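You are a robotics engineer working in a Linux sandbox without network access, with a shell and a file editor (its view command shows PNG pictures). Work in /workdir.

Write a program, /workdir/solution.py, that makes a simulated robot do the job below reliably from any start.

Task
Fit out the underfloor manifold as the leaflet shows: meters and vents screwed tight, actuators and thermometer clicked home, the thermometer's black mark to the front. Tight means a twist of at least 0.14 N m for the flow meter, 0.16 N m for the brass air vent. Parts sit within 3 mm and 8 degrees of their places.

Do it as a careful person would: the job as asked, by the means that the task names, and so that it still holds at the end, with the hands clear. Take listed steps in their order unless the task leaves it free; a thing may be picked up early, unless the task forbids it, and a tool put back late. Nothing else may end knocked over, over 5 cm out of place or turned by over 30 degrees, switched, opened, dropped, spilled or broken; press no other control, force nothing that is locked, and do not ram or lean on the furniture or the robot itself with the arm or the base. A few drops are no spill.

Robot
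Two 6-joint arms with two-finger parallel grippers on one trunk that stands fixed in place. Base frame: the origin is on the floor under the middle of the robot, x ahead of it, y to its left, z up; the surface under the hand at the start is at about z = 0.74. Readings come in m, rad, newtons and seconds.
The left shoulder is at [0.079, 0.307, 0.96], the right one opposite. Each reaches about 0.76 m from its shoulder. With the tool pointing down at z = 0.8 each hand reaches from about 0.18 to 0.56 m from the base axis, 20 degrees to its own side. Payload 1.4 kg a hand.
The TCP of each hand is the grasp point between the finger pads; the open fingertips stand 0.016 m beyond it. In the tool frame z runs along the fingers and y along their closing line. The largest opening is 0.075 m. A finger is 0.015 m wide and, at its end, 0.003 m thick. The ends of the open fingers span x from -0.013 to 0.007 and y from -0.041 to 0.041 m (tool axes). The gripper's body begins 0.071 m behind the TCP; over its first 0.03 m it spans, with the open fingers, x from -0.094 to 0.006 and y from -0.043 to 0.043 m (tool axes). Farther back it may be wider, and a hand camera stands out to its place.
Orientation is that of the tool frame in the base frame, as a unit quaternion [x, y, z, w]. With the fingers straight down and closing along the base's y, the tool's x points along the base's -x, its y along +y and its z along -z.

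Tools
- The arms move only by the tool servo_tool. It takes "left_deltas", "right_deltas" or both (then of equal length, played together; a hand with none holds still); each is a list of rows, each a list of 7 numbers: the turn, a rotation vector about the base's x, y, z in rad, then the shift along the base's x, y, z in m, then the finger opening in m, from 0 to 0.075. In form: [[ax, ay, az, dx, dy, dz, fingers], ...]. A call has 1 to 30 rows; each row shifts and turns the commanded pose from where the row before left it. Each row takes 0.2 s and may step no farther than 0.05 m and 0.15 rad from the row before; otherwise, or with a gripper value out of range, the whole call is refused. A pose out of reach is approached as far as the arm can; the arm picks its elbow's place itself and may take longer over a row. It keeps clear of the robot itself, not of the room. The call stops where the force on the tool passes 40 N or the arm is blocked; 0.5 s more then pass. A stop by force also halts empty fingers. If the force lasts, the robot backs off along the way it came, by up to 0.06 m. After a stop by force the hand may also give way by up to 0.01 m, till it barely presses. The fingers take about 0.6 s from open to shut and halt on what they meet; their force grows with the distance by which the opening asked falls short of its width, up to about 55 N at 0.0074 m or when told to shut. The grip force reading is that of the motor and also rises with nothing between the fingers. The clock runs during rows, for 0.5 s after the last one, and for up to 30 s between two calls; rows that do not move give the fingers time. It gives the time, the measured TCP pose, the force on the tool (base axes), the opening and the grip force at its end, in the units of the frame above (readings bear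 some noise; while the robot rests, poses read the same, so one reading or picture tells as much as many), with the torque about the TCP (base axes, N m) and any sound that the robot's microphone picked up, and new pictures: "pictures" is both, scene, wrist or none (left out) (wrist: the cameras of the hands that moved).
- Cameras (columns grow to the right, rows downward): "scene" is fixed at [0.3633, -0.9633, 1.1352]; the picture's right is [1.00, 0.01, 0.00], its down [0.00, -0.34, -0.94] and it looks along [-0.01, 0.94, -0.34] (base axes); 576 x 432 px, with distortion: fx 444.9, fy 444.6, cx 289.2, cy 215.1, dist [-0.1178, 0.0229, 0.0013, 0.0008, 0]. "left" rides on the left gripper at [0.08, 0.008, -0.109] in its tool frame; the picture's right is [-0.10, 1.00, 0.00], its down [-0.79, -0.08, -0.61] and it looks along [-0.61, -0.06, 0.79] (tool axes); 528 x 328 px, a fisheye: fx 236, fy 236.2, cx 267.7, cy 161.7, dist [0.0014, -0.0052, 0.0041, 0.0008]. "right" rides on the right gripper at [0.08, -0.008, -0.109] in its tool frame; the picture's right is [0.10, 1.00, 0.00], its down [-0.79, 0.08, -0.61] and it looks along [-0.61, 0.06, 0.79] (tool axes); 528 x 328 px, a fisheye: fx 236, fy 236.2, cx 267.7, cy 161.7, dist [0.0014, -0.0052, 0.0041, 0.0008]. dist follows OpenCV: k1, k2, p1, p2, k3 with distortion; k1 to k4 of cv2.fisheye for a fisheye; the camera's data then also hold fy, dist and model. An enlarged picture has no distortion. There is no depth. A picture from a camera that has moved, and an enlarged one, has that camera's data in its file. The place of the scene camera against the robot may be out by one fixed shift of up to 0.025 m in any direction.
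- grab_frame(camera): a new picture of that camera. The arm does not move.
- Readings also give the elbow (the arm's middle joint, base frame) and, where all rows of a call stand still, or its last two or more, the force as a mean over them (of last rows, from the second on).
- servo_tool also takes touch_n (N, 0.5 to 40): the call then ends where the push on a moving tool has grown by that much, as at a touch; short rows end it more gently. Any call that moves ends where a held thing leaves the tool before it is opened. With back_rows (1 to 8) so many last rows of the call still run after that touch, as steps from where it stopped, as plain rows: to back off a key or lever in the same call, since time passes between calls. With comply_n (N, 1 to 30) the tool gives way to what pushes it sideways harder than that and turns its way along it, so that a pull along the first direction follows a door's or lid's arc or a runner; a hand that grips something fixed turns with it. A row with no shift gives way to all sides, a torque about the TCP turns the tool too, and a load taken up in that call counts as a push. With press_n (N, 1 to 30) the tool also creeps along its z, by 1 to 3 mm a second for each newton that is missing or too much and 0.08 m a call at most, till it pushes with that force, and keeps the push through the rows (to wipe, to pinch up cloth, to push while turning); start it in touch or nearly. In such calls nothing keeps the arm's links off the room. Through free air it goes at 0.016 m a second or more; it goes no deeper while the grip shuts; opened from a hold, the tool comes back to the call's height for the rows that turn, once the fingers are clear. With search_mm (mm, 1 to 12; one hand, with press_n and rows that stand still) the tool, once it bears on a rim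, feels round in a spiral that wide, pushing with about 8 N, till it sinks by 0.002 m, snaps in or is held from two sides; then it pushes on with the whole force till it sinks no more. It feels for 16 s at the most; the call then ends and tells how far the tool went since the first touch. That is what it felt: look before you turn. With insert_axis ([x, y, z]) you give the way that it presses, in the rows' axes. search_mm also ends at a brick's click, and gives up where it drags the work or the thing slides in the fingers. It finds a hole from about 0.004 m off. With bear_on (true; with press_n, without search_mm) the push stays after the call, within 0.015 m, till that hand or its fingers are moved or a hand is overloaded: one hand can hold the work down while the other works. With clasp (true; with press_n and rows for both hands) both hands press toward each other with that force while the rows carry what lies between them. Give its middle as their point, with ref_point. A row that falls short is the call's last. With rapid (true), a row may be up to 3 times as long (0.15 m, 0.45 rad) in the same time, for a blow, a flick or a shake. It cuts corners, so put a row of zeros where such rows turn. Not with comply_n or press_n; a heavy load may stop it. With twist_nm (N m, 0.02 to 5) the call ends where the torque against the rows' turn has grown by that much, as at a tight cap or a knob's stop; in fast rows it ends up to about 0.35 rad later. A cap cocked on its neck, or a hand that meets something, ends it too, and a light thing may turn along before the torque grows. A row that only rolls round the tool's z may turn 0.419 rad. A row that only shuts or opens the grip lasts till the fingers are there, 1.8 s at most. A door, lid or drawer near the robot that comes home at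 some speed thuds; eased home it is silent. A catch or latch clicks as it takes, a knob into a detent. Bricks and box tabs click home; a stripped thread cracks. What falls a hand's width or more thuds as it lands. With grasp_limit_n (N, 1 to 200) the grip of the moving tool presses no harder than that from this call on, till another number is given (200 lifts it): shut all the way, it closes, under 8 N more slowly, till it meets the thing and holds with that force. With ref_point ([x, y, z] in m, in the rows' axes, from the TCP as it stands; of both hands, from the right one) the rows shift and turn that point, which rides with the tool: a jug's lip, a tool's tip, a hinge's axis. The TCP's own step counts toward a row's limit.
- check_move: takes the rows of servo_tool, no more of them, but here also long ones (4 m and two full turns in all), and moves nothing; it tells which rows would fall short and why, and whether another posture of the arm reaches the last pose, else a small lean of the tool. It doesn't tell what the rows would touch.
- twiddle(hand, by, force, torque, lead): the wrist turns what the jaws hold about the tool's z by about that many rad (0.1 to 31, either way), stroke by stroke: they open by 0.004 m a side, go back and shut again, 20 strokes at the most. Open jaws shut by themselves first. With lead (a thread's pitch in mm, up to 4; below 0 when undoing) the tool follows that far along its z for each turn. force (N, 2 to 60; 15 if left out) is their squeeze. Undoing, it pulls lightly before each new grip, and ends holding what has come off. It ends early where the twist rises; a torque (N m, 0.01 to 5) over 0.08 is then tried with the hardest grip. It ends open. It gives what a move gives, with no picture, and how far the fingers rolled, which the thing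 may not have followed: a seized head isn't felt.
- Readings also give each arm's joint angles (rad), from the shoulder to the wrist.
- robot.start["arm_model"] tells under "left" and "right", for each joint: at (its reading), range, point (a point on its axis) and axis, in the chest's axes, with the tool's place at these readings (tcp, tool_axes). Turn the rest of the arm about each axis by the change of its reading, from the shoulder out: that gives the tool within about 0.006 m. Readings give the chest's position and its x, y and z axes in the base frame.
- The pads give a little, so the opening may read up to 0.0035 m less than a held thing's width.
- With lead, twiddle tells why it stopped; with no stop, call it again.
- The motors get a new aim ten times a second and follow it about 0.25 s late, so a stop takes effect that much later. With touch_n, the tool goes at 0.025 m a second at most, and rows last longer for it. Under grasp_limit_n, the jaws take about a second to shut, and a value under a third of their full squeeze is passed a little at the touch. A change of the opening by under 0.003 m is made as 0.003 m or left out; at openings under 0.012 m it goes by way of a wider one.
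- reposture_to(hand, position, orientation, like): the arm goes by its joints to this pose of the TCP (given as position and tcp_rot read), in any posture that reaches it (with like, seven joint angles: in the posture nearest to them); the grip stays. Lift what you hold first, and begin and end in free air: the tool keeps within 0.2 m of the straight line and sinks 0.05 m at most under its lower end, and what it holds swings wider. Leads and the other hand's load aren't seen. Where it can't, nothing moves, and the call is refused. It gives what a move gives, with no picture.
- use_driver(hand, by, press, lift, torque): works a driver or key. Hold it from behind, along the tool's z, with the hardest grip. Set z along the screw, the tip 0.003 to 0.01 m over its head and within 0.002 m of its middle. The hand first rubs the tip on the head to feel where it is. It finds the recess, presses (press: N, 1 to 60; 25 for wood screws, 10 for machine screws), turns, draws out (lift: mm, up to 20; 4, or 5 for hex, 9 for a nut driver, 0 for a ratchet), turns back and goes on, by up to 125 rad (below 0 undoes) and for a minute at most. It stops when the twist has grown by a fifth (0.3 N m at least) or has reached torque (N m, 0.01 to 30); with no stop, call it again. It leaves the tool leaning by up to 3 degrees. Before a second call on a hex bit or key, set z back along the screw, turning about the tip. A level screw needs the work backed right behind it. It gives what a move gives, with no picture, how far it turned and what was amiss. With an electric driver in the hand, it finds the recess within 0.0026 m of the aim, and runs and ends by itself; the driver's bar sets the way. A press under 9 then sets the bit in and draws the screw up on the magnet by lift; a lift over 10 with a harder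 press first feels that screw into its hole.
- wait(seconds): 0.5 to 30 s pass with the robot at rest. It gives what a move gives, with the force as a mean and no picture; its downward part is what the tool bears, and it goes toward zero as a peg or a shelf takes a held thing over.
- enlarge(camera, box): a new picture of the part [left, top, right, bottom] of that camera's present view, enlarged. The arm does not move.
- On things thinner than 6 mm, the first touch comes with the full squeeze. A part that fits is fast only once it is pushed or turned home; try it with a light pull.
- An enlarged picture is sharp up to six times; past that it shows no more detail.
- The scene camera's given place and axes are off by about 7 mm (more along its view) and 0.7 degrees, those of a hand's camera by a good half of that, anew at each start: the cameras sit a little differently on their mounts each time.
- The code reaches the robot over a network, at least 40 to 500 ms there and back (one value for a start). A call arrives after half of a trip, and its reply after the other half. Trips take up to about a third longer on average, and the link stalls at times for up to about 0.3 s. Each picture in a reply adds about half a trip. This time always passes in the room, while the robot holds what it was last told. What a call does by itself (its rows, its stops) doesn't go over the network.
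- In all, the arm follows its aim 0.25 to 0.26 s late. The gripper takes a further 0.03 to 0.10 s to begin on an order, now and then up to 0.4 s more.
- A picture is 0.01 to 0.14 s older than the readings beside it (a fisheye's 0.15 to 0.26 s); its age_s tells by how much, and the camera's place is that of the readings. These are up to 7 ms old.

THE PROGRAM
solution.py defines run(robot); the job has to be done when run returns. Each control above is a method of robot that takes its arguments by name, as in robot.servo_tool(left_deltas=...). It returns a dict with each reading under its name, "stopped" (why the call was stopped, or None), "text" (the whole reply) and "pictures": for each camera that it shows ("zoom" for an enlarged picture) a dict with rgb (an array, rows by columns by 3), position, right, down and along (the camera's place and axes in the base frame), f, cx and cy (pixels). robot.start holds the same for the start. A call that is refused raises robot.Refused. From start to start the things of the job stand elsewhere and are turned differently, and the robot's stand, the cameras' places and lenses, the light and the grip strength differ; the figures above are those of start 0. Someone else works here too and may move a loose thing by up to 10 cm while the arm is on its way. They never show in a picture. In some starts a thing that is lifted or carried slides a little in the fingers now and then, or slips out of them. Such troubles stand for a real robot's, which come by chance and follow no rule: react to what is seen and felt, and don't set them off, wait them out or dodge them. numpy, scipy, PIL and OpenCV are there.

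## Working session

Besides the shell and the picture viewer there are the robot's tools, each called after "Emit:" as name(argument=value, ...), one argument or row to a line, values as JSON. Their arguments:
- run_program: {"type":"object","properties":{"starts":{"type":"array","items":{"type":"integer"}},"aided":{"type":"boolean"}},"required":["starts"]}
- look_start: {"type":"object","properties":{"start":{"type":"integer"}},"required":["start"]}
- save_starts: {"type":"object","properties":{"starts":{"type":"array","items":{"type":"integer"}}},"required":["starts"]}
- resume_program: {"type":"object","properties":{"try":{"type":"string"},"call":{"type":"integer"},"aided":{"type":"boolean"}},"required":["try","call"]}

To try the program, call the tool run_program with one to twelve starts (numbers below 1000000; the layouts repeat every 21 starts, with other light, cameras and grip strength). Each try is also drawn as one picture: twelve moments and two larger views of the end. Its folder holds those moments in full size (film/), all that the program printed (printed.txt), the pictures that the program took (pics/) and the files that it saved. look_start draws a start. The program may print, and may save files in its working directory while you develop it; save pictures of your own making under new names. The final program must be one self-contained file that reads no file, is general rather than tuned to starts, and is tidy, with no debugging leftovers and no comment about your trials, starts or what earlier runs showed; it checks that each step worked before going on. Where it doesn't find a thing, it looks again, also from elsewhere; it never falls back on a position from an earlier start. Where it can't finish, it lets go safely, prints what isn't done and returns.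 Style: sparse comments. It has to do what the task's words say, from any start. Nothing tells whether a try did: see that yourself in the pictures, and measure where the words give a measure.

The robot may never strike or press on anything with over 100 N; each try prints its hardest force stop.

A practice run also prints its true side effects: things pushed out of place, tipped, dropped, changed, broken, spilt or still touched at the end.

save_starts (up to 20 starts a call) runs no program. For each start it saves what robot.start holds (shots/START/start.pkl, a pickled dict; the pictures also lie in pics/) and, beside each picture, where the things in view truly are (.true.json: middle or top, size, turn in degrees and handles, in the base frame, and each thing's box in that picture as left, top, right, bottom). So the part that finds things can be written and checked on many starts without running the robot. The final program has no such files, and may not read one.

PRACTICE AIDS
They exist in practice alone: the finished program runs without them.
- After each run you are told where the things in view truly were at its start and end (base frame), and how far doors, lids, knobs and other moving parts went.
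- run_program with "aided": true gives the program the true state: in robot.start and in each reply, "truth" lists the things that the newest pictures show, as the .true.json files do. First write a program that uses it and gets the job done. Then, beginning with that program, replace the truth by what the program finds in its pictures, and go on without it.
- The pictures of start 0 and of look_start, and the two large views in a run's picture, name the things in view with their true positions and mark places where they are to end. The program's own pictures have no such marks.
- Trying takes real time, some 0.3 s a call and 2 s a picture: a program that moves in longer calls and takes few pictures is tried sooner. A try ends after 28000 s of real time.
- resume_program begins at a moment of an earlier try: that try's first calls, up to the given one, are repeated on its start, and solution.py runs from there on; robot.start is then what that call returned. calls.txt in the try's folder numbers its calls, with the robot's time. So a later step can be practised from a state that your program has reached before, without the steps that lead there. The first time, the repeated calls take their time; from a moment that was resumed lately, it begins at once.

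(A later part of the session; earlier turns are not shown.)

```bash
cd /workdir && wc -l src/*.py && cat src/10_geometry.py src/20_shapes.py
```

```text
  144 src/10_geometry.py
  334 src/20_shapes.py
  241 src/30_vision.py
   77 src/35_finding.py
  114 src/40_calibration.py
  101 src/45_bench.py
  209 src/50_arm.py
  195 src/60_worker.py
  170 src/65_planner.py
  395 src/70_fitter.py
 1980 total
"""Fits out the underfloor manifold: meters, vents, collars, thermometer, rings, actuators."""
import copy
import itertools
import re
from dataclasses import dataclass, replace
from functools import cached_property

import cv2
import numpy as np
from scipy.spatial.transform import Rotation

MM = 0.001
DEG = np.pi / 180
TABLE = 0.74
X, Y, Z = np.eye(3)


# ---------------------------------------------------------------- poses

def rot(vector):
    return Rotation.from_rotvec(vector).as_matrix()


def unrot(matrix):
    return Rotation.from_matrix(matrix).as_rotvec()


def about(axis, angle):
    return rot(np.multiply.outer(angle, axis))


def norm(v):
    return np.linalg.norm(v, axis=-1)


def unit(v):
    return v / np.maximum(norm(v), 1e-12)[..., None]


def wrap(angle):
    return (angle + np.pi) % (2 * np.pi) - np.pi


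def heading(v):
    return np.arctan2(v[..., 1], v[..., 0])


def pose(p=(0, 0, 0), R=np.eye(3)):
    p = np.asarray(p, float)
    T = np.zeros(np.broadcast_shapes(p.shape[:-1], R.shape[:-2]) + (4, 4))
    T[..., :3, :3], T[..., :3, 3], T[..., 3, 3] = R, p, 1
    return T


def inv(T):
    return np.linalg.inv(T)


def carry(T, points):
    """Points given in the frame T (or in each of many), in the outer frame."""
    points = np.asarray(points, float)
    if points.ndim == 1:
        return T[..., :3, :3] @ points + T[..., :3, 3]
    return points @ np.swapaxes(T[..., :3, :3], -1, -2) + T[..., None, :3, 3]


def shifted(T, by):
    return pose(T[..., :3, 3] + by, T[..., :3, :3])


def swung(T, vector, centre):
    R = rot(vector)
    return pose(centre - R @ centre, R) @ T


def nudged(T, twist):
    return pose(T[..., :3, 3] + twist[..., 3:], rot(twist[..., :3]) @ T[..., :3, :3])


def twist_between(A, B):
    return np.r_[unrot(B[:3, :3] @ A[:3, :3].T), B[:3, 3] - A[:3, 3]]


def line(A, B, step, turn=0.13):
    twist = twist_between(A, B)
    n = max(1, int(np.ceil(max(norm(twist[:3]) / turn, norm(twist[3:]) / step))))
    return nudged(A, np.outer(np.arange(1, n + 1) / n, twist))


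def grid(*axes):
    return np.stack(np.meshgrid(*axes, indexing="ij"), -1).reshape(-1, len(axes))


def span(half, step):
    n = int(round(half / step))
    return np.arange(-n, n + 1) * step


def circle(radius, count):
    angles = np.arange(count) * 2 * np.pi / count
    return radius * np.c_[np.cos(angles), np.sin(angles), 0 * angles]


def attitude(yaw, lean):
    """Tool axes with a level closing line, the fingers leaning from straight down toward yaw."""
    return about(Z, yaw) @ about(Y, np.pi - lean)


# ---------------------------------------------------------------- arm kinematics

JOINT_LOW = np.array([-2.5, -1.535, 0.4, -1.535, -1.535, -2.059])
JOINT_HIGH = np.array([2.5, 2.059, 3.054, 1.535, 1.535, 2.059])
UPPER_ARM, FOREARM, ELBOW_BEND = 0.264, np.hypot(0.245, 0.06), np.arctan2(0.06, 0.245)
LINKS = np.array([[0.02, 0, 0], [0, 0, UPPER_ARM], [-0.06, 0, 0.245], [0, 0, 0.074], [0, 0, 0], [0.044, 0, 0.1663]])
JOINT_AXES = np.array([Z, Y, Y, Y, -X, Z])


def forward(base, q):
    """The tool's pose, and a point and the axis of each joint."""
    p, R, points, axes = base + np.zeros(q.shape[:-1] + (3,)), np.eye(3), [], []
    for i in range(6):
        R = R @ about(JOINT_AXES[i], q[..., i])
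        points.append(p)
        axes.append(R @ JOINT_AXES[i])
        p = p + R @ LINKS[i]
    return pose(p, R), np.stack(points, -2), np.stack(axes, -2)


def inverse(base, T):
    """Joint angles for tool poses, and how much farther the arm could stretch."""
    wrist = carry(T, -LINKS[5]) - base
    swing = heading(wrist)
    R = about(Z, -swing) @ T[..., :3, :3]
    pitch = np.arctan2(R[..., 0, 2], R[..., 2, 2]) % (2 * np.pi)
    side = np.arcsin(np.clip(R[..., 1, 2], -1, 1))
    out = norm(wrist[..., :2]) - LINKS[0, 0] - LINKS[3, 2] * np.sin(pitch)
    up = wrist[..., 2] - LINKS[3, 2] * np.cos(pitch)
    length = np.hypot(out, up)
    bend = np.arccos(np.clip((length ** 2 - UPPER_ARM ** 2 - FOREARM ** 2) / (2 * UPPER_ARM * FOREARM), -1, 1))
    shoulder = np.arctan2(out, up) - np.arctan2(FOREARM * np.sin(bend), UPPER_ARM + FOREARM * np.cos(bend))
    elbow = bend + ELBOW_BEND
    roll = heading((about(X, side) @ about(Y, -pitch) @ R)[..., 0])
    q = np.stack([swing, shoulder, elbow, pitch - shoulder - elbow, side, roll], -1)
    return q, UPPER_ARM + FOREARM - length


# ---------------------------------------------------------------- shapes (measures in mm)

class Shape:
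    """Solids for hiding and collision, edges for fitting, and coloured surface points.

    tilts are the angles of its axis at which it can rest, holds the heights at which it can be gripped.
    """

    def __init__(self, name, tint=None, tilts=(0,), holds=()):
        self.name, self.tint, self.tilts, self.holds = name, tint, np.array(tilts) * DEG, np.array(holds) * MM
        self.cylinders, self.boxes, self.barrels = np.zeros((0, 5)), np.zeros((0, 6)), np.zeros((0, 4))
        self.edges, self.skin, self.tints = np.zeros((0, 7)), np.zeros((0, 3)), np.zeros(0, str)
        self.middle, self.size = np.zeros(3), 0

    def ring(self, r, z, x=0, y=0, stripe=False, count=None):
        count = count or max(24, int(3 * r))
        a = np.arange(count) * 2 * np.pi / count
        out, along = np.c_[np.cos(a), np.sin(a), 0 * a], np.c_[-np.sin(a), np.cos(a), 0 * a]
        self.edges = np.r_[self.edges, np.c_[(r * out + (x, y, z)) * MM, along * r * a[1] * MM, 0 * a + stripe]]

    def outline(self, corners, step=8, closed=True):
        corners = np.array(corners, float)
        for a, b in zip(corners, np.roll(corners, -1, 0)[:None if closed else -1]):
            n = max(2, int(norm(b - a) / step))
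            points = a + np.outer((np.arange(n) + 0.5) / n, b - a)
            self.edges = np.r_[self.edges, np.c_[points * MM, np.tile((b - a) / n * MM, (n, 1)), np.zeros(n)]]

    def rectangle(self, x0, x1, y0, y1, z, step=8):
        self.outline([(x0, y0, z), (x1, y0, z), (x1, y1, z), (x0, y1, z)], step)

    def paint(self, tint, points):
        self.skin, self.tints = np.r_[self.skin, np.array(points) * MM], np.r_[self.tints, [tint] * len(points)]

    def paint_round(self, tint, r, z, x=0, y=0, count=12):
        a = np.arange(count) * 2 * np.pi / count
        self.paint(tint, np.c_[x + r * np.cos(a), y + r * np.sin(a), z + 0 * a])

    def cylinder(self, r, z0, z1, x=0, y=0, sides=0):
        self.cylinders = np.r_[self.cylinders, [np.array([x, y, z0, z1, r]) * MM]]
        for z in np.linspace(z0 + 1.2, z1 - 1.2, sides):
            self.barrels = np.r_[self.barrels, [np.array([x, y, z, r]) * MM]]

    def box(self, x0, x1, y0, y1, z0, z1):
        self.boxes = np.r_[self.boxes, [np.array([x0, y0, z0, x1, y1, z1]) * MM]]

    def laden(self, load):
        """A copy that takes in other shapes at their offsets."""
        s = copy.copy(self)
        for other, (x, y, z) in load:
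            s.cylinders = np.r_[s.cylinders, other.cylinders + (x, y, z, z, 0)]
            s.barrels = np.r_[s.barrels, other.barrels + (x, y, z, 0)]
            s.edges = np.r_[s.edges, other.edges + (x, y, z, 0, 0, 0, 0)]
            s.skin, s.tints = np.r_[s.skin, other.skin[::3] + (x, y, z)], np.r_[s.tints, other.tints[::3]]
        return s.finish()

    def finish(self):
        c = self.cylinders
        self.low = np.r_[self.boxes[:, :3], np.c_[c[:, :2] - c[:, 4:], c[:, 2]]].min(0)
        self.high = np.r_[self.boxes[:, 3:], np.c_[c[:, :2] + c[:, 4:], c[:, 3]]].max(0)
        self.middle, self.size = (self.low + self.high) / 2, norm(self.high - self.low) / 2
        self.radius, self.height = self.high[0], self.high[2]
        return self

    def resting(self, tilt, yaw):
        """Its pose on a floor at z = 0, its middle over the origin."""
        R, c = about(Z, yaw) @ about(Y, tilt), self.cylinders
        lowest = (c[:, 2:4] * np.cos(tilt) - c[:, 4:] * np.sin(tilt)).min() if tilt else 0
        return pose((*-(R @ self.middle)[:2], -lowest), R)

    def edges_from(self, eye):
        """Rows of point, tangent step and stripe flag, with the outlines of round sides as seen from eye."""
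        b, rows = self.barrels, [self.edges]
        to_eye = eye[:2] - b[:, :2]
        for side in (1, -1):
            a = heading(to_eye) + side * np.arccos(np.minimum(1, b[:, 3] / norm(to_eye)))
            points = b[:, :3] + b[:, 3:] * np.c_[np.cos(a), np.sin(a), 0 * a]
            rows.append(np.c_[points, np.tile([0, 0, 2 * MM, 0], (len(b), 1))])
        return np.vstack(rows)

    def hides(self, points, eye, grow):
        o, d = points[:, None], (eye - points)[:, None] + 1e-12
        a, b = (self.boxes[:, :3] - grow - o) / d, (self.boxes[:, 3:] + grow - o) / d
        hidden = (np.maximum(np.minimum(a, b).max(2), 0) < np.minimum(np.maximum(a, b).min(2), 1)).any(1)
        c = self.cylinders
        off = o[..., :2] - c[:, :2]
        square, mixed = (d[..., :2] ** 2).sum(2), (off * d[..., :2]).sum(2)
        root = np.sqrt(np.maximum(mixed ** 2 - square * ((off ** 2).sum(2) - (c[:, 4] + grow) ** 2), 0))
        a, b = (c[:, 2] - grow - o[..., 2]) / d[..., 2], (c[:, 3] + grow - o[..., 2]) / d[..., 2]
        enter = np.maximum(np.maximum((-mixed - root) / square, np.minimum(a, b)), 0)
        leave = np.minimum(np.minimum((-mixed + root) / square, np.maximum(a, b)), 1)
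        return hidden | (enter < leave).any(1)

    def distance(self, points):
        best = np.full(len(points), np.inf)
        for b in self.boxes:
            over = np.maximum(b[:3] - points, points - b[3:])
            best = np.minimum(best, norm(np.maximum(over, 0)) + np.minimum(over.max(1), 0))
        for x, y, z0, z1, r in self.cylinders:
            out, over = np.hypot(points[:, 0] - x, points[:, 1] - y) - r, np.maximum(z0 - points[:, 2], points[:, 2] - z1)
            best = np.minimum(best, np.hypot(np.maximum(out, 0), np.maximum(over, 0)) + np.minimum(np.maximum(out, over), 0))
        return best


LOOPS = (-82.5, -27.5, 27.5, 82.5)


def manifold_shape():
    s = Shape("manifold", "brown")

    def port(x, y, foot, top, r, bore):
        for radius, z in ((r - 0.2, top), (bore, top), (r - 0.35, foot + 0.5)):
            s.ring(radius, z, x, y, count=24)
        s.cylinder(r - 0.35, foot, top, x, y, sides=3)
        s.paint_round("brass", r - 2, top, x, y, 3)

    for x in LOOPS:
        port(x, 48, 100, 110, 12, 6.5)
        s.ring(10.4, 103.2, x, -48, count=24)
        s.cylinder(10.35, 84.5, 103.2, x, -48, sides=5)
        s.cylinder(16, 75, 84.5, x, -48)
        s.cylinder(1.5, 103, 106.5, x, -48)
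        s.paint_round("brass", 6, 104, x, -48, 4)
        s.paint("white", [(x - 27.5, 48, 100), (x + 29, -48, 75)])
    port(-138, 48, 100, 120, 8, 3.4)
    s.box(-210, 210, -95, 95, 0, 17.9)
    s.rectangle(-210, 210, -95, 95, 18)
    s.rectangle(-85.2, 85.2, -89.9, -75.8, 18)
    s.paint("white", [(x, -83, 18) for x in (-80, 20, 80)] + [(x, -48, 75) for x in (-150, -130, -110)])
    s.paint("brown", grid((-190, -160, 150, 170, 195), (-82, 0, 82), [18]))
    for x in (-115, 115):
        s.rectangle(x - 12, x + 12, -88, 88, 20.6)
    for y, top, tint in ((48, 100, "red"), (-48, 75, "blue")):
        port(146.1, y, top, top + 10, 14, 8.1)
        s.box(-203, 178, y - 17, y + 17, top - 34, top)
        s.box(-188, -178, y - 23, y + 23, top, top + 20)
        s.paint(tint, [(-182.5, y + dy, top + 20) for dy in (-12, 0, 12)])
        for x in (-115, 115):
            s.box(x - 11, x + 11, y - 19, y + 19, 20, top - 30)
        for x in LOOPS:
            s.cylinder(10, top - 52, top - 30, x, y)
    return s.finish()


def rack_shape():
    s = Shape("rack", "pine")
    s.box(-85, 85, -105, 105, 0, 20)
    s.rectangle(-85, 85, -105, 105, 20)
    s.paint("pine", grid((-72, -28, 30, 74), (-94, -45, 28, 94), [20]))
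    return s.finish()


def meter_shape():
    s = Shape("flow meter", "brass", (0, 95), (20,))
    s.cylinder(6, 0, 8, sides=2)
    s.cylinder(11.73, 8, 23, sides=6)
    s.cylinder(7, 23, 62, sides=14)
    s.cylinder(4.2, 62, 66)
    for r, z in ((11.73, 8), (11.73, 23), (10.73, 24), (7, 24), (4.5, 66)):
        s.ring(r, z)
    for k in range(5):
        s.ring(7.18, 32.35 + 7 * k, stripe=True)
    s.paint_round("brass", 12, 15)
    s.paint_round("brass", 9.5, 24)
    s.paint_round("white", 7.2, 43)
    s.paint_round("white", 7.2, 58)
    return s.finish()


def vent_shape():
    s = Shape("air vent", "brass", (0, 90), (39,))
    s.cylinder(7.5, 0, 8, sides=2)
    s.cylinder(10.5, 8, 18)
    s.cylinder(14.94, 18, 47.5, sides=12)
    s.cylinder(13, 47, 50.7)
    s.cylinder(5, 51, 59, sides=4)
    s.cylinder(4, 59, 60)
    for r, z in ((6, 0), (14.94, 18), (13.42, 50.95), (5, 50.95), (5, 59), (4.2, 60)):
        s.ring(r, z)
    for z in (22, 32, 42):
        s.paint_round("brass", 15, z)
    s.paint_round("grey", 2, 60, count=4)
    return s.finish()


def thermometer_shape():
    s = Shape("thermometer", "white", (50, 90, 180), (29,))
    s.cylinder(3, 0, 20, sides=6)
    s.cylinder(19.94, 20, 32.1, sides=5)
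    s.cylinder(18.5, 32, 33)
    for r, z in ((19.94, 20), (19.94, 32.1), (18.88, 33)):
        s.ring(r, z)
    s.rectangle(-5, 5, -12.78, -8.5, 33.25, step=1)
    for r in (13.57, 16.6):
        s.outline([(r * np.cos(a), r * np.sin(a), 33.25) for a in np.linspace(-25, 205, 24) * DEG], closed=False)
    s.paint_round("white", 6, 33)
    s.paint("red", [(15 * np.cos(a), 15 * np.sin(a), 33) for a in np.array([-10, 30, 70]) * DEG])
    s.paint("blue", [(-15 * np.cos(a), 15 * np.sin(a), 33) for a in np.array([-10, 30, 70]) * DEG])
    return s.finish()


def sleeve_shape(name, tint, r, bore, height):
    s = Shape(name, tint, (0, 90), (10.5, 13))
    s.cylinder(r, 0, height, sides=6)
    for z in (0.1, height - 0.1):
        s.ring(r, z)
        s.ring(bore, z)
    for radius, z in (((r + bore) / 2, 0), (r, height / 2), ((r + bore) / 2, height)):
        s.paint_round(tint, radius, z)
    return s.finish()


def actuator_shape():
    s = Shape("actuator", "white", (0, 93), (24, 32))
    s.cylinder(20, 0, 40, sides=14)
    s.cylinder(17.5, 40, 44)
    s.cylinder(11, 44, 50)
    s.cylinder(10, 50, 51)
    for r, z in ((19.95, 0), (12.2, 0), (18, 44), (11, 46), (10.05, 51)):
        s.ring(r, z)
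    s.ring(20.2, 12.5, stripe=True)
    for r, z in ((16, 0), (20, 5), (20, 22), (20, 35), (15, 45)):
        s.paint_round("white", r, z)
    s.paint_round("blue", 6, 51)
    s.paint_round("blue", 11, 48.5)
    return s.finish()


def block_shape(*sides):
    s = Shape("block")
    s.box(*sides)
    return s.finish()


MANIFOLD, RACK = manifold_shape(), rack_shape()
STAND, BARS = block_shape(-100, 175, -440, 440, 790, 860), block_shape(-205, 180, -65, 65, 0, 110)
METER, VENT, THERMOMETER, ACTUATOR = meter_shape(), vent_shape(), thermometer_shape(), actuator_shape()
COLLAR = sleeve_shape("locking collar", "red", 13.15, 8.4, 18)
RING = sleeve_shape("adapter ring", "grey", 17.46, 11.1, 15)
RACK_HOLES = list(zip([METER] * 4 + [VENT] * 2 + [THERMOMETER], MM * np.array(
    [(-55, -75, 14), (-55, -15, 14), (0, -75, 14), (0, -15, 14), (58, -70, 14), (58, 0, 14), (-20, 65, 4)])))
NEEDED = {COLLAR: 4, ACTUATOR: 4, RING: 4, VENT: 2, METER: 4, THERMOMETER: 1}

# Sections of a finger along the tool's z: its back edge and its thickness.
FINGER = np.array([(16, -7, 3.2), (9, -14, 4.5), (2, -21, 5.8), (-6, -30, 7.3), (-14, -38, 10), (-23, -48, 14),
                   (-33, -61, 20), (-44, -100, 31), (-58, -100, 33)])


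def sheet(a, b, c, d, step):
    """Points over the four-cornered patch between the lines ab and cd."""
    a, b, c, d = np.array([a, b, c, d], float)
    rows = int(max(norm(c - a), norm(d - b)) / step) + 2
    return np.vstack([np.linspace(p, q, int(norm(q - p) / step) + 2)
                      for p, q in zip(np.linspace(a, c, rows), np.linspace(b, d, rows))])


def finger_cloud():
    sections = [[(6, 0, z), (6, thick, z), ((6 + back) / 2, thick, z), (back, thick if z < -40 else thick / 2, z), (back, 0, z)]
                for z, back, thick in FINGER]
    return np.unique(np.vstack([sheet(p[i - 1], p[i], q[i - 1], q[i], 7 if p[0][2] > -10 else 11).round(1)
                                for p, q in zip(sections, sections[1:]) for i in range(5)]), axis=0) * MM


def palm_cloud():
    angles = np.arange(12) * np.pi / 6
    motors = [(-44 + 33 * np.cos(a), 33 * np.sin(a), z) for a in angles for z in range(-100, -280, -22)]
    return np.vstack([grid(np.linspace(-94, 6, 9), span(48, 12), [-60]), grid((-94, -44, 6), span(48, 16), (-75, -90)),
                      motors, grid(range(0, 80, 10), (-10, 10), [-120]), grid((72, 90, 108), (-20, 0, 20), (-104, -140))]) * MM


FINGER_CLOUD, PALM_CLOUD = finger_cloud(), palm_cloud()
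PINCH = np.array([-1, 0, 9]) * MM


def hand_cloud(gap):
    finger = FINGER_CLOUD + (0, gap / 2, 0)
    return np.vstack([finger, finger * (1, -1, 1), PALM_CLOUD])


# A finger's outline as its camera sees it: outer edge, tip and inner edge.
FINGER_OUTLINE = ([(2.8, 18.2, -34.6), (2.8, 7.8, -9.3), (2.8, 3.6, 14.5)], [(4.4, 0.4, 16), (4.4, 1.8, 16)],
                  [(-10.3, -0.27, 15), (-21.4, 0.05, 4.9), (-45.7, 2.2, -17.9)])


def fingertip_shape(gap):
    s = Shape("fingertips")
    for side, edge in itertools.product((1, -1), FINGER_OUTLINE):
        s.outline(np.add(edge, (0, gap / MM / 2, 0)) * (1, side, 1), step=0.3 if len(edge) == 2 else 1, closed=False)
    return s


class Body:
    def __init__(self, shape, where):
        self.shape, self.pose = shape, where
        self.holder, self.offset, self.mishaps = None, None, 0

    def attach(self, holder):
        self.holder, self.offset = holder, inv(holder.pose) @ self.pose

    @property
    def middle(self):
        return carry(self.pose, self.shape.middle)

    @property
    def upright(self):
        return self.pose[2, 2] > 0.9

    @property
    def keyed(self):
        return self.shape is THERMOMETER and self.upright

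    def covers(self, points, margin=0):
        return (np.abs(carry(inv(self.pose), points)[..., :2]) < self.shape.high[:2] + margin).all(-1)

    def bounds(self, margin):
        half = np.abs(self.pose[:3, :3]) @ (self.shape.high - self.shape.middle) + margin
        return self.middle - half, self.middle + half

    def hides(self, points, eye, grow):
        to_middle, rays = self.middle - eye, unit(points - eye)
        near = norm(np.cross(rays, to_middle)) < self.shape.size + 3 * MM
        hidden, local = np.zeros(len(points), bool), inv(self.pose)
        if near.any():
            hidden[near] = self.shape.hides(carry(local, points[near]), carry(local, eye), grow)
        return hidden

    def distance(self, points, within):
        """Distance of points from the body; beyond `within` it is only a lower bound."""
        local = carry(inv(self.pose), points)
        result = np.maximum(self.shape.low - local, local - self.shape.high).max(-1)
        near = result < within
        result[near] = self.shape.distance(local[near])
        return result
```

```bash
cd /workdir && cat src/30_vision.py src/35_finding.py
```

```text
# ---------------------------------------------------------------- pictures and model fitting

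def camera_pose(data):
    return pose(data["position"], rot(unrot(np.array([data[k] for k in ("right", "down", "along")]).T)))


class Picture:
    def __init__(self, data, camera, cast=(1, 1, 1)):
        self.rgb, self.camera, self.cast = data["rgb"], camera, np.array(cast)
        self.f = np.array([data["f"], data.get("fy", data["f"])])
        self.fisheye = np.array(data["dist"]) if data.get("model") == "fisheye" else None
        self.centre = np.array([data["cx"], data["cy"]]) - 0.5 * (self.fisheye is not None)
        self.size = np.array(self.rgb.shape[1::-1])
        self.soft = 1.0 if self.fisheye is not None else 1.6
        self.border = np.ones(self.rgb.shape[:2], np.uint8)
        self.border[4:-4, 4:-4] = 0
        if self.fisheye is not None:
            rows, columns = np.indices(self.border.shape)
            self.border[np.hypot(columns - self.centre[0], rows - self.centre[1]) > 1.08 * self.f[0]] = 1
        self.blind, self.jaws, self.cache = self.border.copy(), None, {}

    @property
    def eye(self):
        return self.camera[:3, 3]

    @cached_property
    def channels(self):
        """Brightness, yellowness and redness, with the camera's cast and exposure evened out."""
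        usual = np.median(np.r_[self.rgb[::4, ::4, 1][self.blind[::4, ::4] == 0], 125])
        gain = self.cast * np.clip(125 / (usual + 1), 0.75, 1.5)
        r, g, b = cv2.split(cv2.GaussianBlur(self.rgb * gain.astype(np.float32), (0, 0), 0.65 * self.soft))
        return cv2.merge([0.3 * r + 0.59 * g + 0.11 * b, (r + g) / 2 - b, r - g])

    @cached_property
    def tints(self):
        light, yellow, red = cv2.split(self.channels)
        a, b = red / (light + 30), (yellow - red / 2) / (light + 30)
        neutral, warm = (a + b < 0.14) & (a + b > -0.3), (a + b > 0.16) & (a < 0.36) & (b < 0.32)
        return {"white": neutral & (light > 90), "grey": neutral & (light < 135), "blue": a + b < -0.3,
                "red": (a > 0.5) & (b < 0.22), "brass": (b > 0.2) & (b > 1.6 * a) | (b > 0.32),
                "brown": warm & (light < 85) & (a > 0.17), "pine": warm & (light > 70) & (a + b > 0.37), "wood": warm & (light > 62) & (a > 0.04)}

    def tint(self, name, grow=0):
        if (name, grow) not in self.cache:
            mask = (self.tints[name] & (self.blind == 0)).astype(np.uint8)
            self.cache[name, grow] = cv2.dilate(mask, np.ones((2 * grow + 1,) * 2, np.uint8))
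        return self.cache[name, grow]

    def project(self, points):
        p = (points - self.eye) @ self.camera[:3, :3]
        if self.fisheye is None:
            return p[..., :2] / np.maximum(p[..., 2:], 1e-4) * self.f + self.centre
        r = np.maximum(norm(p[..., :2]), 1e-12)
        angle = np.arctan2(r, p[..., 2])
        bent = angle * np.polyval([*self.fisheye[::-1], 1], angle ** 2)
        return p[..., :2] * (bent / r)[..., None] * self.f + self.centre

    def at_height(self, pixels, z):
        """The points at this height that the pixels show."""
        p = (np.asarray(pixels, float) - self.centre) / self.f
        depth = np.ones_like(p[..., :1])
        if self.fisheye is not None:
            angle = bent = np.maximum(norm(p), 1e-9)[..., None]
            for _ in range(3):
                angle = bent / np.polyval([*self.fisheye[::-1], 1], angle ** 2)
            p, depth = p * np.sin(angle) / bent, np.cos(angle)
        rays = np.concatenate([p, depth], -1) @ self.camera[:3, :3].T
        return self.eye + rays * (z - self.eye[2]) / np.minimum(rays[..., 2:], -1e-3)

    def at(self, image, pixels):
        p = np.clip(np.rint(pixels), 0, self.size - 1).astype(int)
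        return image[p[..., 1], p[..., 0]]

    def mask_hand(self, tool, gap, margin):
        self.jaws = inv(tool), gap / 2 + MM
        finger = np.vstack([*FINGER_OUTLINE, (-70, 3, -36), (-100, 3, -44), (-60, 30, -62), (4, 28, -58), (4, 26, -46)])
        finger = finger * MM + (0, gap / 2, 0)
        palm = np.array([(-100, 60, -18), (-100, -60, -18), (0, -70, -72), (20, -60, -125), (20, 60, -125), (0, 70, -72)]) * MM
        for corners in (finger, finger * (1, -1, 1), palm):
            rim = np.vstack([np.linspace(a, b, 6) for a, b in zip(corners, np.roll(corners, -1, 0))])
            pixels = np.clip(self.project(carry(tool, rim)), -9999, 9999).astype(np.int32)
            cv2.fillPoly(self.blind, [pixels], 1)
            cv2.polylines(self.blind, [pixels], True, 1, int(2 * margin * self.f[0] / 0.14) + 2)

    def sees(self, points, others=(), body=None):
        pixels = self.project(points)
        seen = self.at(self.blind, pixels) == 0
        if self.jaws:
            between = (np.abs(carry(self.jaws[0], points)) < (0.04, self.jaws[1], 0.045)).all(-1)
            seen |= between & (self.at(self.border, pixels) == 0)
        for other in ([body] if body else []) + [o for o in others if o is not body]:
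            seen[seen] = ~other.hides(points[seen], self.eye, -0.4 * MM if other is body else 0.8 * MM)
        return seen

    def edge_distances(self):
        """Distance to the nearest edge in eighths of a pixel, for each of eight edge directions."""
        if "edges" not in self.cache:
            gx, gy = (cv2.Sobel(self.channels, cv2.CV_32F, i, 1 - i) for i in (1, 0))
            angle = np.arctan2(2 * (gx * gy).sum(2), (gx * gx - gy * gy).sum(2)) / 2
            size = np.sqrt((gx * gx + gy * gy).sum(2)) * self.soft
            edges = cv2.Canny((size * np.cos(angle)).astype(np.int16), (size * np.sin(angle)).astype(np.int16),
                              35, 70, L2gradient=True) > 0
            self.cache["edges"] = []
            for k in range(8):
                free = np.ones(edges.shape, np.uint8)
                free[edges] = np.cos(2 * angle[edges] - k * np.pi / 4) < 0.68
                self.cache["edges"].append(cv2.convertScaleAbs(cv2.distanceTransform(free, cv2.DIST_L2, 3).clip(0, 99), alpha=8))
        return self.cache["edges"]

    def closeness(self, blur):
        if blur not in self.cache:
            bell = (120 * np.exp(-0.5 * (np.arange(256) / 8 / blur) ** 2)).astype(np.uint8)
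            maps, width = [cv2.LUT(d, bell) for d in self.edge_distances()], int(10 * blur) | 1
            maps = [cv2.addWeighted(m, 1, cv2.blur(m, (width, width)), -0.6, 0, dtype=cv2.CV_8S) for m in maps]
            self.cache[blur] = np.array(maps) * (self.blind == 0)
        return self.cache[blur]

    def edge_offsets(self, pixels, normals, stripes, reach):
        """Places and weights of the strongest edges (or dark stripes) along each normal."""
        steps = span(reach + 1, 0.5)
        along = normals[:, ::-1] * (1, -1)
        profile = 0
        for k in (-1, 0, 1):
            p = ((pixels + k * along)[:, None] + steps[:, None] * normals[:, None]).astype(np.float32)
            profile = profile + cv2.remap(self.channels, p[..., 0], p[..., 1], cv2.INTER_CUBIC,
                                          borderMode=cv2.BORDER_REPLICATE) / 3
        strength = norm(np.gradient(profile, 0.5, axis=1))
        grey = np.pad(profile[stripes, :, 0], ((0, 0), (5, 5)), "edge")
        strength[stripes] = (grey[:, :-10] + grey[:, 10:]) / 2 - grey[:, 5:-5]
        a, b, c = strength[:, :-2], strength[:, 1:-1], strength[:, 2:]
        peaks = np.where((b > a) & (b >= c) & (b > 2.5), b, 0)
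        places = steps[1:-1] + np.clip(0.25 * (a - c) / np.minimum(a - 2 * b + c, -1e-6), -1, 1)
        best = np.argsort(-peaks, 1)[:, :4]
        peaks = np.take_along_axis(peaks, best, 1)
        return np.take_along_axis(places, best, 1), peaks / (peaks + 8 / self.soft)


def seen_edges(body, picture, others):
    """Points, tangent steps and stripe flags of the body's edges that the picture should show."""
    rows = body.shape.edges_from(carry(inv(body.pose), picture.eye))
    points = carry(body.pose, rows[:, :3])
    seen = picture.sees(points, others, body)
    return points[seen], rows[seen, 3:6] @ body.pose[:3, :3].T, rows[seen, 6] > 0


def match_scores(body, picture, others, poses, blur, most=150):
    """How well the body's edges lie on the picture's at each of the poses, which are near its own."""
    points, steps, _ = seen_edges(body, picture, others)
    if len(points) < 10:
        return np.zeros(len(poses))
    lengths = np.cumsum(np.minimum(norm(picture.project(points + steps) - picture.project(points)), 3 * blur))
    chosen = np.unique(np.searchsorted(lengths, np.linspace(0, lengths[-1], most, endpoint=False)))
    points, steps = points[chosen], steps[chosen]
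    way = np.rint(heading(picture.project(points + 0.1 * steps) - picture.project(points)) / (np.pi / 8) + 4).astype(int) % 8
    p = np.clip(np.rint(picture.project(carry(poses @ inv(body.pose), points))), 0, picture.size - 1).astype(int)
    return picture.closeness(blur)[way, p[..., 1], p[..., 0]].mean(1) / 120


TRUST = 0.15  # the errors of neighbouring edge points are far from independent


@dataclass
class Fit:
    pose: np.ndarray
    score: float = 0.0
    count: int = 0
    information: np.ndarray = None
    pull: np.ndarray = None
    surprise: float = 0.0
    colour: float = 0.0


def edge_terms(body, picture, others, width):
    points, steps, stripes = seen_edges(body, picture, others)
    if len(points) < 3:
        return None
    pixels = picture.project(points)
    slopes = np.stack([picture.project(points + 1e-5 * axis) - pixels for axis in (X, Y, Z)], 2) / 1e-5
    along = (slopes @ steps[..., None])[..., 0]
    normals = unit(along)[:, ::-1] * (1, -1)
    gradient = (normals[:, None] @ slopes)[:, 0]
    places, weights = picture.edge_offsets(pixels, normals, stripes, 2.5 * width)
    jacobian = np.c_[np.cross(points - body.pose[:3, 3], gradient), gradient]
    return jacobian / width, places / width, weights, np.minimum(1, norm(along) / 3)


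def fit(body, pictures, others, spread, start=None, widths=(2.5, 1.6, 1.1, 0.8)):
    """Pulls the body's edges onto the pictures'. The columns of spread are the twists by which its pose may be off."""
    trial = Body(body.shape, body.pose if start is None else start)
    others = [o for o in others if o is not body]
    prior = np.linalg.inv(spread @ spread.T + 1e-10 * np.eye(6))
    for width in widths:
        terms = [t for t in (edge_terms(trial, p, others, width * p.soft) for p in pictures) if t]
        if not terms:
            return Fit(trial.pose)
        J, places, strengths, shares = (np.concatenate(t) for t in zip(*terms))
        off, step, each = twist_between(body.pose, trial.pose), np.zeros(6), np.arange(len(J))
        for _ in range(8):
            misses = places - (J @ step)[:, None]
            weights = strengths * np.exp(-0.5 * misses ** 2)
            best = weights.argmax(1)
            weights = weights[each, best] * shares
            information, pull = (J.T * weights) @ J, (J.T * weights) @ misses[each, best]
            change = np.linalg.solve(TRUST * information + prior, TRUST * pull - prior @ (off + step))
            step += change
        trial.pose = nudged(trial.pose, step)
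    return Fit(trial.pose, weights.sum() / shares.sum(), int(shares.sum()), TRUST * information,
               TRUST * (pull - information @ change), (off + step) @ prior @ (off + step))


def search(body, pictures, others, spread, starts=3, count=1500):
    """Like fit, where the pose may be off by many pixels: samples poses, coarse to fine, and fits the best few."""
    picture, random = pictures[0], np.random.default_rng(0)
    points = seen_edges(body, picture, others)[0]
    if len(points) < 10:
        return Fit(body.pose)
    moves = (picture.project(carry(nudged(body.pose, 0.01 * spread.T), points)) - picture.project(points)) / 0.01
    ways, sizes, _ = np.linalg.svd(moves.reshape(len(moves), -1) / np.sqrt(len(points)), full_matrices=False)
    ways, sizes = ways.T @ spread.T, sizes + 1e-6
    samples = random.normal(0, 1.3, (2 * count, len(sizes)))
    blurs = [b for b in (9, 6, 4, 2.5) if np.prod(np.maximum(1, 3.5 * sizes / b)) > count / 4]
    for blur in blurs + [2.5, 1.5]:
        scores = match_scores(body, picture, others, nudged(body.pose, samples @ ways), blur)
        order, best = np.argsort(0.002 * norm(samples) ** 2 - scores)[:400], []
        while len(order) and len(best) < 20:
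            best.append(samples[order[0]])
            order = order[norm((samples[order] - best[-1]) * sizes) > 1.5 * blur]
        samples = np.repeat(best, count // len(best), 0)
        samples = np.r_[best, samples + random.normal(0, np.minimum(0.6, 0.6 * blur / sizes), samples.shape)]
    trials = [fit(body, pictures, others, spread, nudged(body.pose, z @ ways)) for z in [0 * sizes] + best[:starts]]
    return max(trials, key=lambda trial: trial.score - 0.002 * trial.surprise)


def leeway(turn=(0, 0, 0), shift=(0, 0, 0), axes=np.eye(3)):
    """A spread for fit, from degrees about and millimetres along the given axes."""
    return np.kron(np.eye(2), axes) * np.r_[np.multiply(turn, DEG), np.multiply(shift, MM)]


RIGID = leeway()


# ---------------------------------------------------------------- finding things by colour and outline

def workspace(step):
    return grid(np.arange(0.17, 0.82, step), span(0.68, step), [TABLE])


def colour_cast(data, tool, gap):
    """Gains that give the table top its usual colour."""
    picture = Picture(data, camera_pose(data))
    picture.mask_hand(tool, gap, 8 * MM)
    points = grid(np.arange(0.32, 0.7, 0.01), span(0.5, 0.01), [TABLE])
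    colours = picture.at(picture.rgb, picture.project(points[picture.sees(points)])) + 1.0
    if len(colours) < 50:
        return np.ones(3)
    return np.exp(np.clip((0.16, 0, -0.22) - np.median(np.log(colours / colours[:, 1:2]), 0), -0.15, 0.15))


def tint_scores(body, picture, others, poses, grow):
    """The share of the body's surface that has its proper colour, at each of the poses."""
    points = carry(body.pose, body.shape.skin)
    facing = ~np.any([b.hides(points, picture.eye, -0.4 * MM) for b in (body, *others)], 0)
    pixels, tints = picture.project(carry(poses, body.shape.skin[facing])), body.shape.tints[facing]
    free = picture.at(picture.blind, pixels) == 0
    hits = sum((picture.at(picture.tint(t, grow), pixels[..., tints == t, :]) * free[..., tints == t]).sum(-1) for t in set(tints))
    return hits / np.maximum(free.sum(-1), 0.6 * len(tints) + 1)


def suspects(shape, picture, others, spots):
    """Those of the spots where the picture shows a patch of the shape's colour and size that no known body explains."""
    def share(tint, points):
        pixels = picture.project(spots[:, None] + points)
        return picture.at(picture.tint(tint), pixels).sum(1) / np.maximum((picture.at(picture.blind, pixels) == 0).sum(1), 11)

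    up, core, halo = Z * shape.radius, circle(0.7 * shape.radius, 16), circle(2.4 * shape.radius, 16)
    spots = spots[(norm(spots - picture.eye) < 0.62) & (picture.at(picture.tint(shape.tint, 8), picture.project(spots + up)) > 0)]
    inside, outside = share(shape.tint, up + core), share(shape.tint, up + halo)
    if shape.tint == "white":
        inside += share("blue", up + core)
    order = np.argsort(outside - inside)
    spots = spots[order[((inside > 0.7) & (outside < 0.35) & (share("wood", up + halo) + share("brown", up + halo) > 0.3))[order]]]
    for other in others:
        spots = spots[~other.hides(spots + up, picture.eye, 3 * MM)]
    found = []
    while len(spots):
        found.append(spots[0])
        spots = spots[norm(spots - spots[0]) > 2.2 * shape.radius]
    return found


def expanses(shape, picture):
    """The spots round which the picture shows most of a large shape's colour."""
    spots, around = workspace(0.015), np.r_[circle(0.3 * shape.size, 8), circle(0.6 * shape.size, 8)] + 0.02 * Z
    return spots[np.argsort(-picture.at(picture.tint(shape.tint, 2), picture.project(spots[:, None] + around)).mean(1))[:500]]


def hunt(shape, picture, others, spots, tilts=(0,)):
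    """The best fit of the shape resting at or near one of the spots, with its colours counted into the score."""
    blur, trials = 4 if picture.fisheye is not None else 6, []
    for tilt in tilts:
        turns = 48 if shape.size > 0.1 else 18 if 0 < tilt < np.pi else 1
        for yaw in np.arange(turns) * 2 * np.pi / turns:
            poses = shifted(shape.resting(tilt, yaw), spots)
            colour = tint_scores(Body(shape, poses.mean(0)), picture, (), poses, 2)
            best = np.argsort(-colour)[:40]
            edges = match_scores(Body(shape, poses[best[0]]), picture, others, poses[best], blur)
            trials.append(((colour[best] + edges).max(), poses[best[np.argmax(colour[best] + edges)]]))
    results = []
    for _, where in sorted(trials, key=lambda trial: -trial[0])[:3]:
        body = Body(shape, where)
        depth = np.r_[0, 0, 0, 0.03 * (body.middle - picture.eye)]
        spread = np.c_[leeway((2.5, 2.5, 5), [3 + 25 * shape.size] * 3), depth]
        result = search(body, [picture], others, spread, starts=1, count=600)
        result.colour = tint_scores(Body(shape, result.pose), picture, others, result.pose, 1)
        results.append(result)
    return max(results, key=lambda result: result.score + 0.5 * result.colour)
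```

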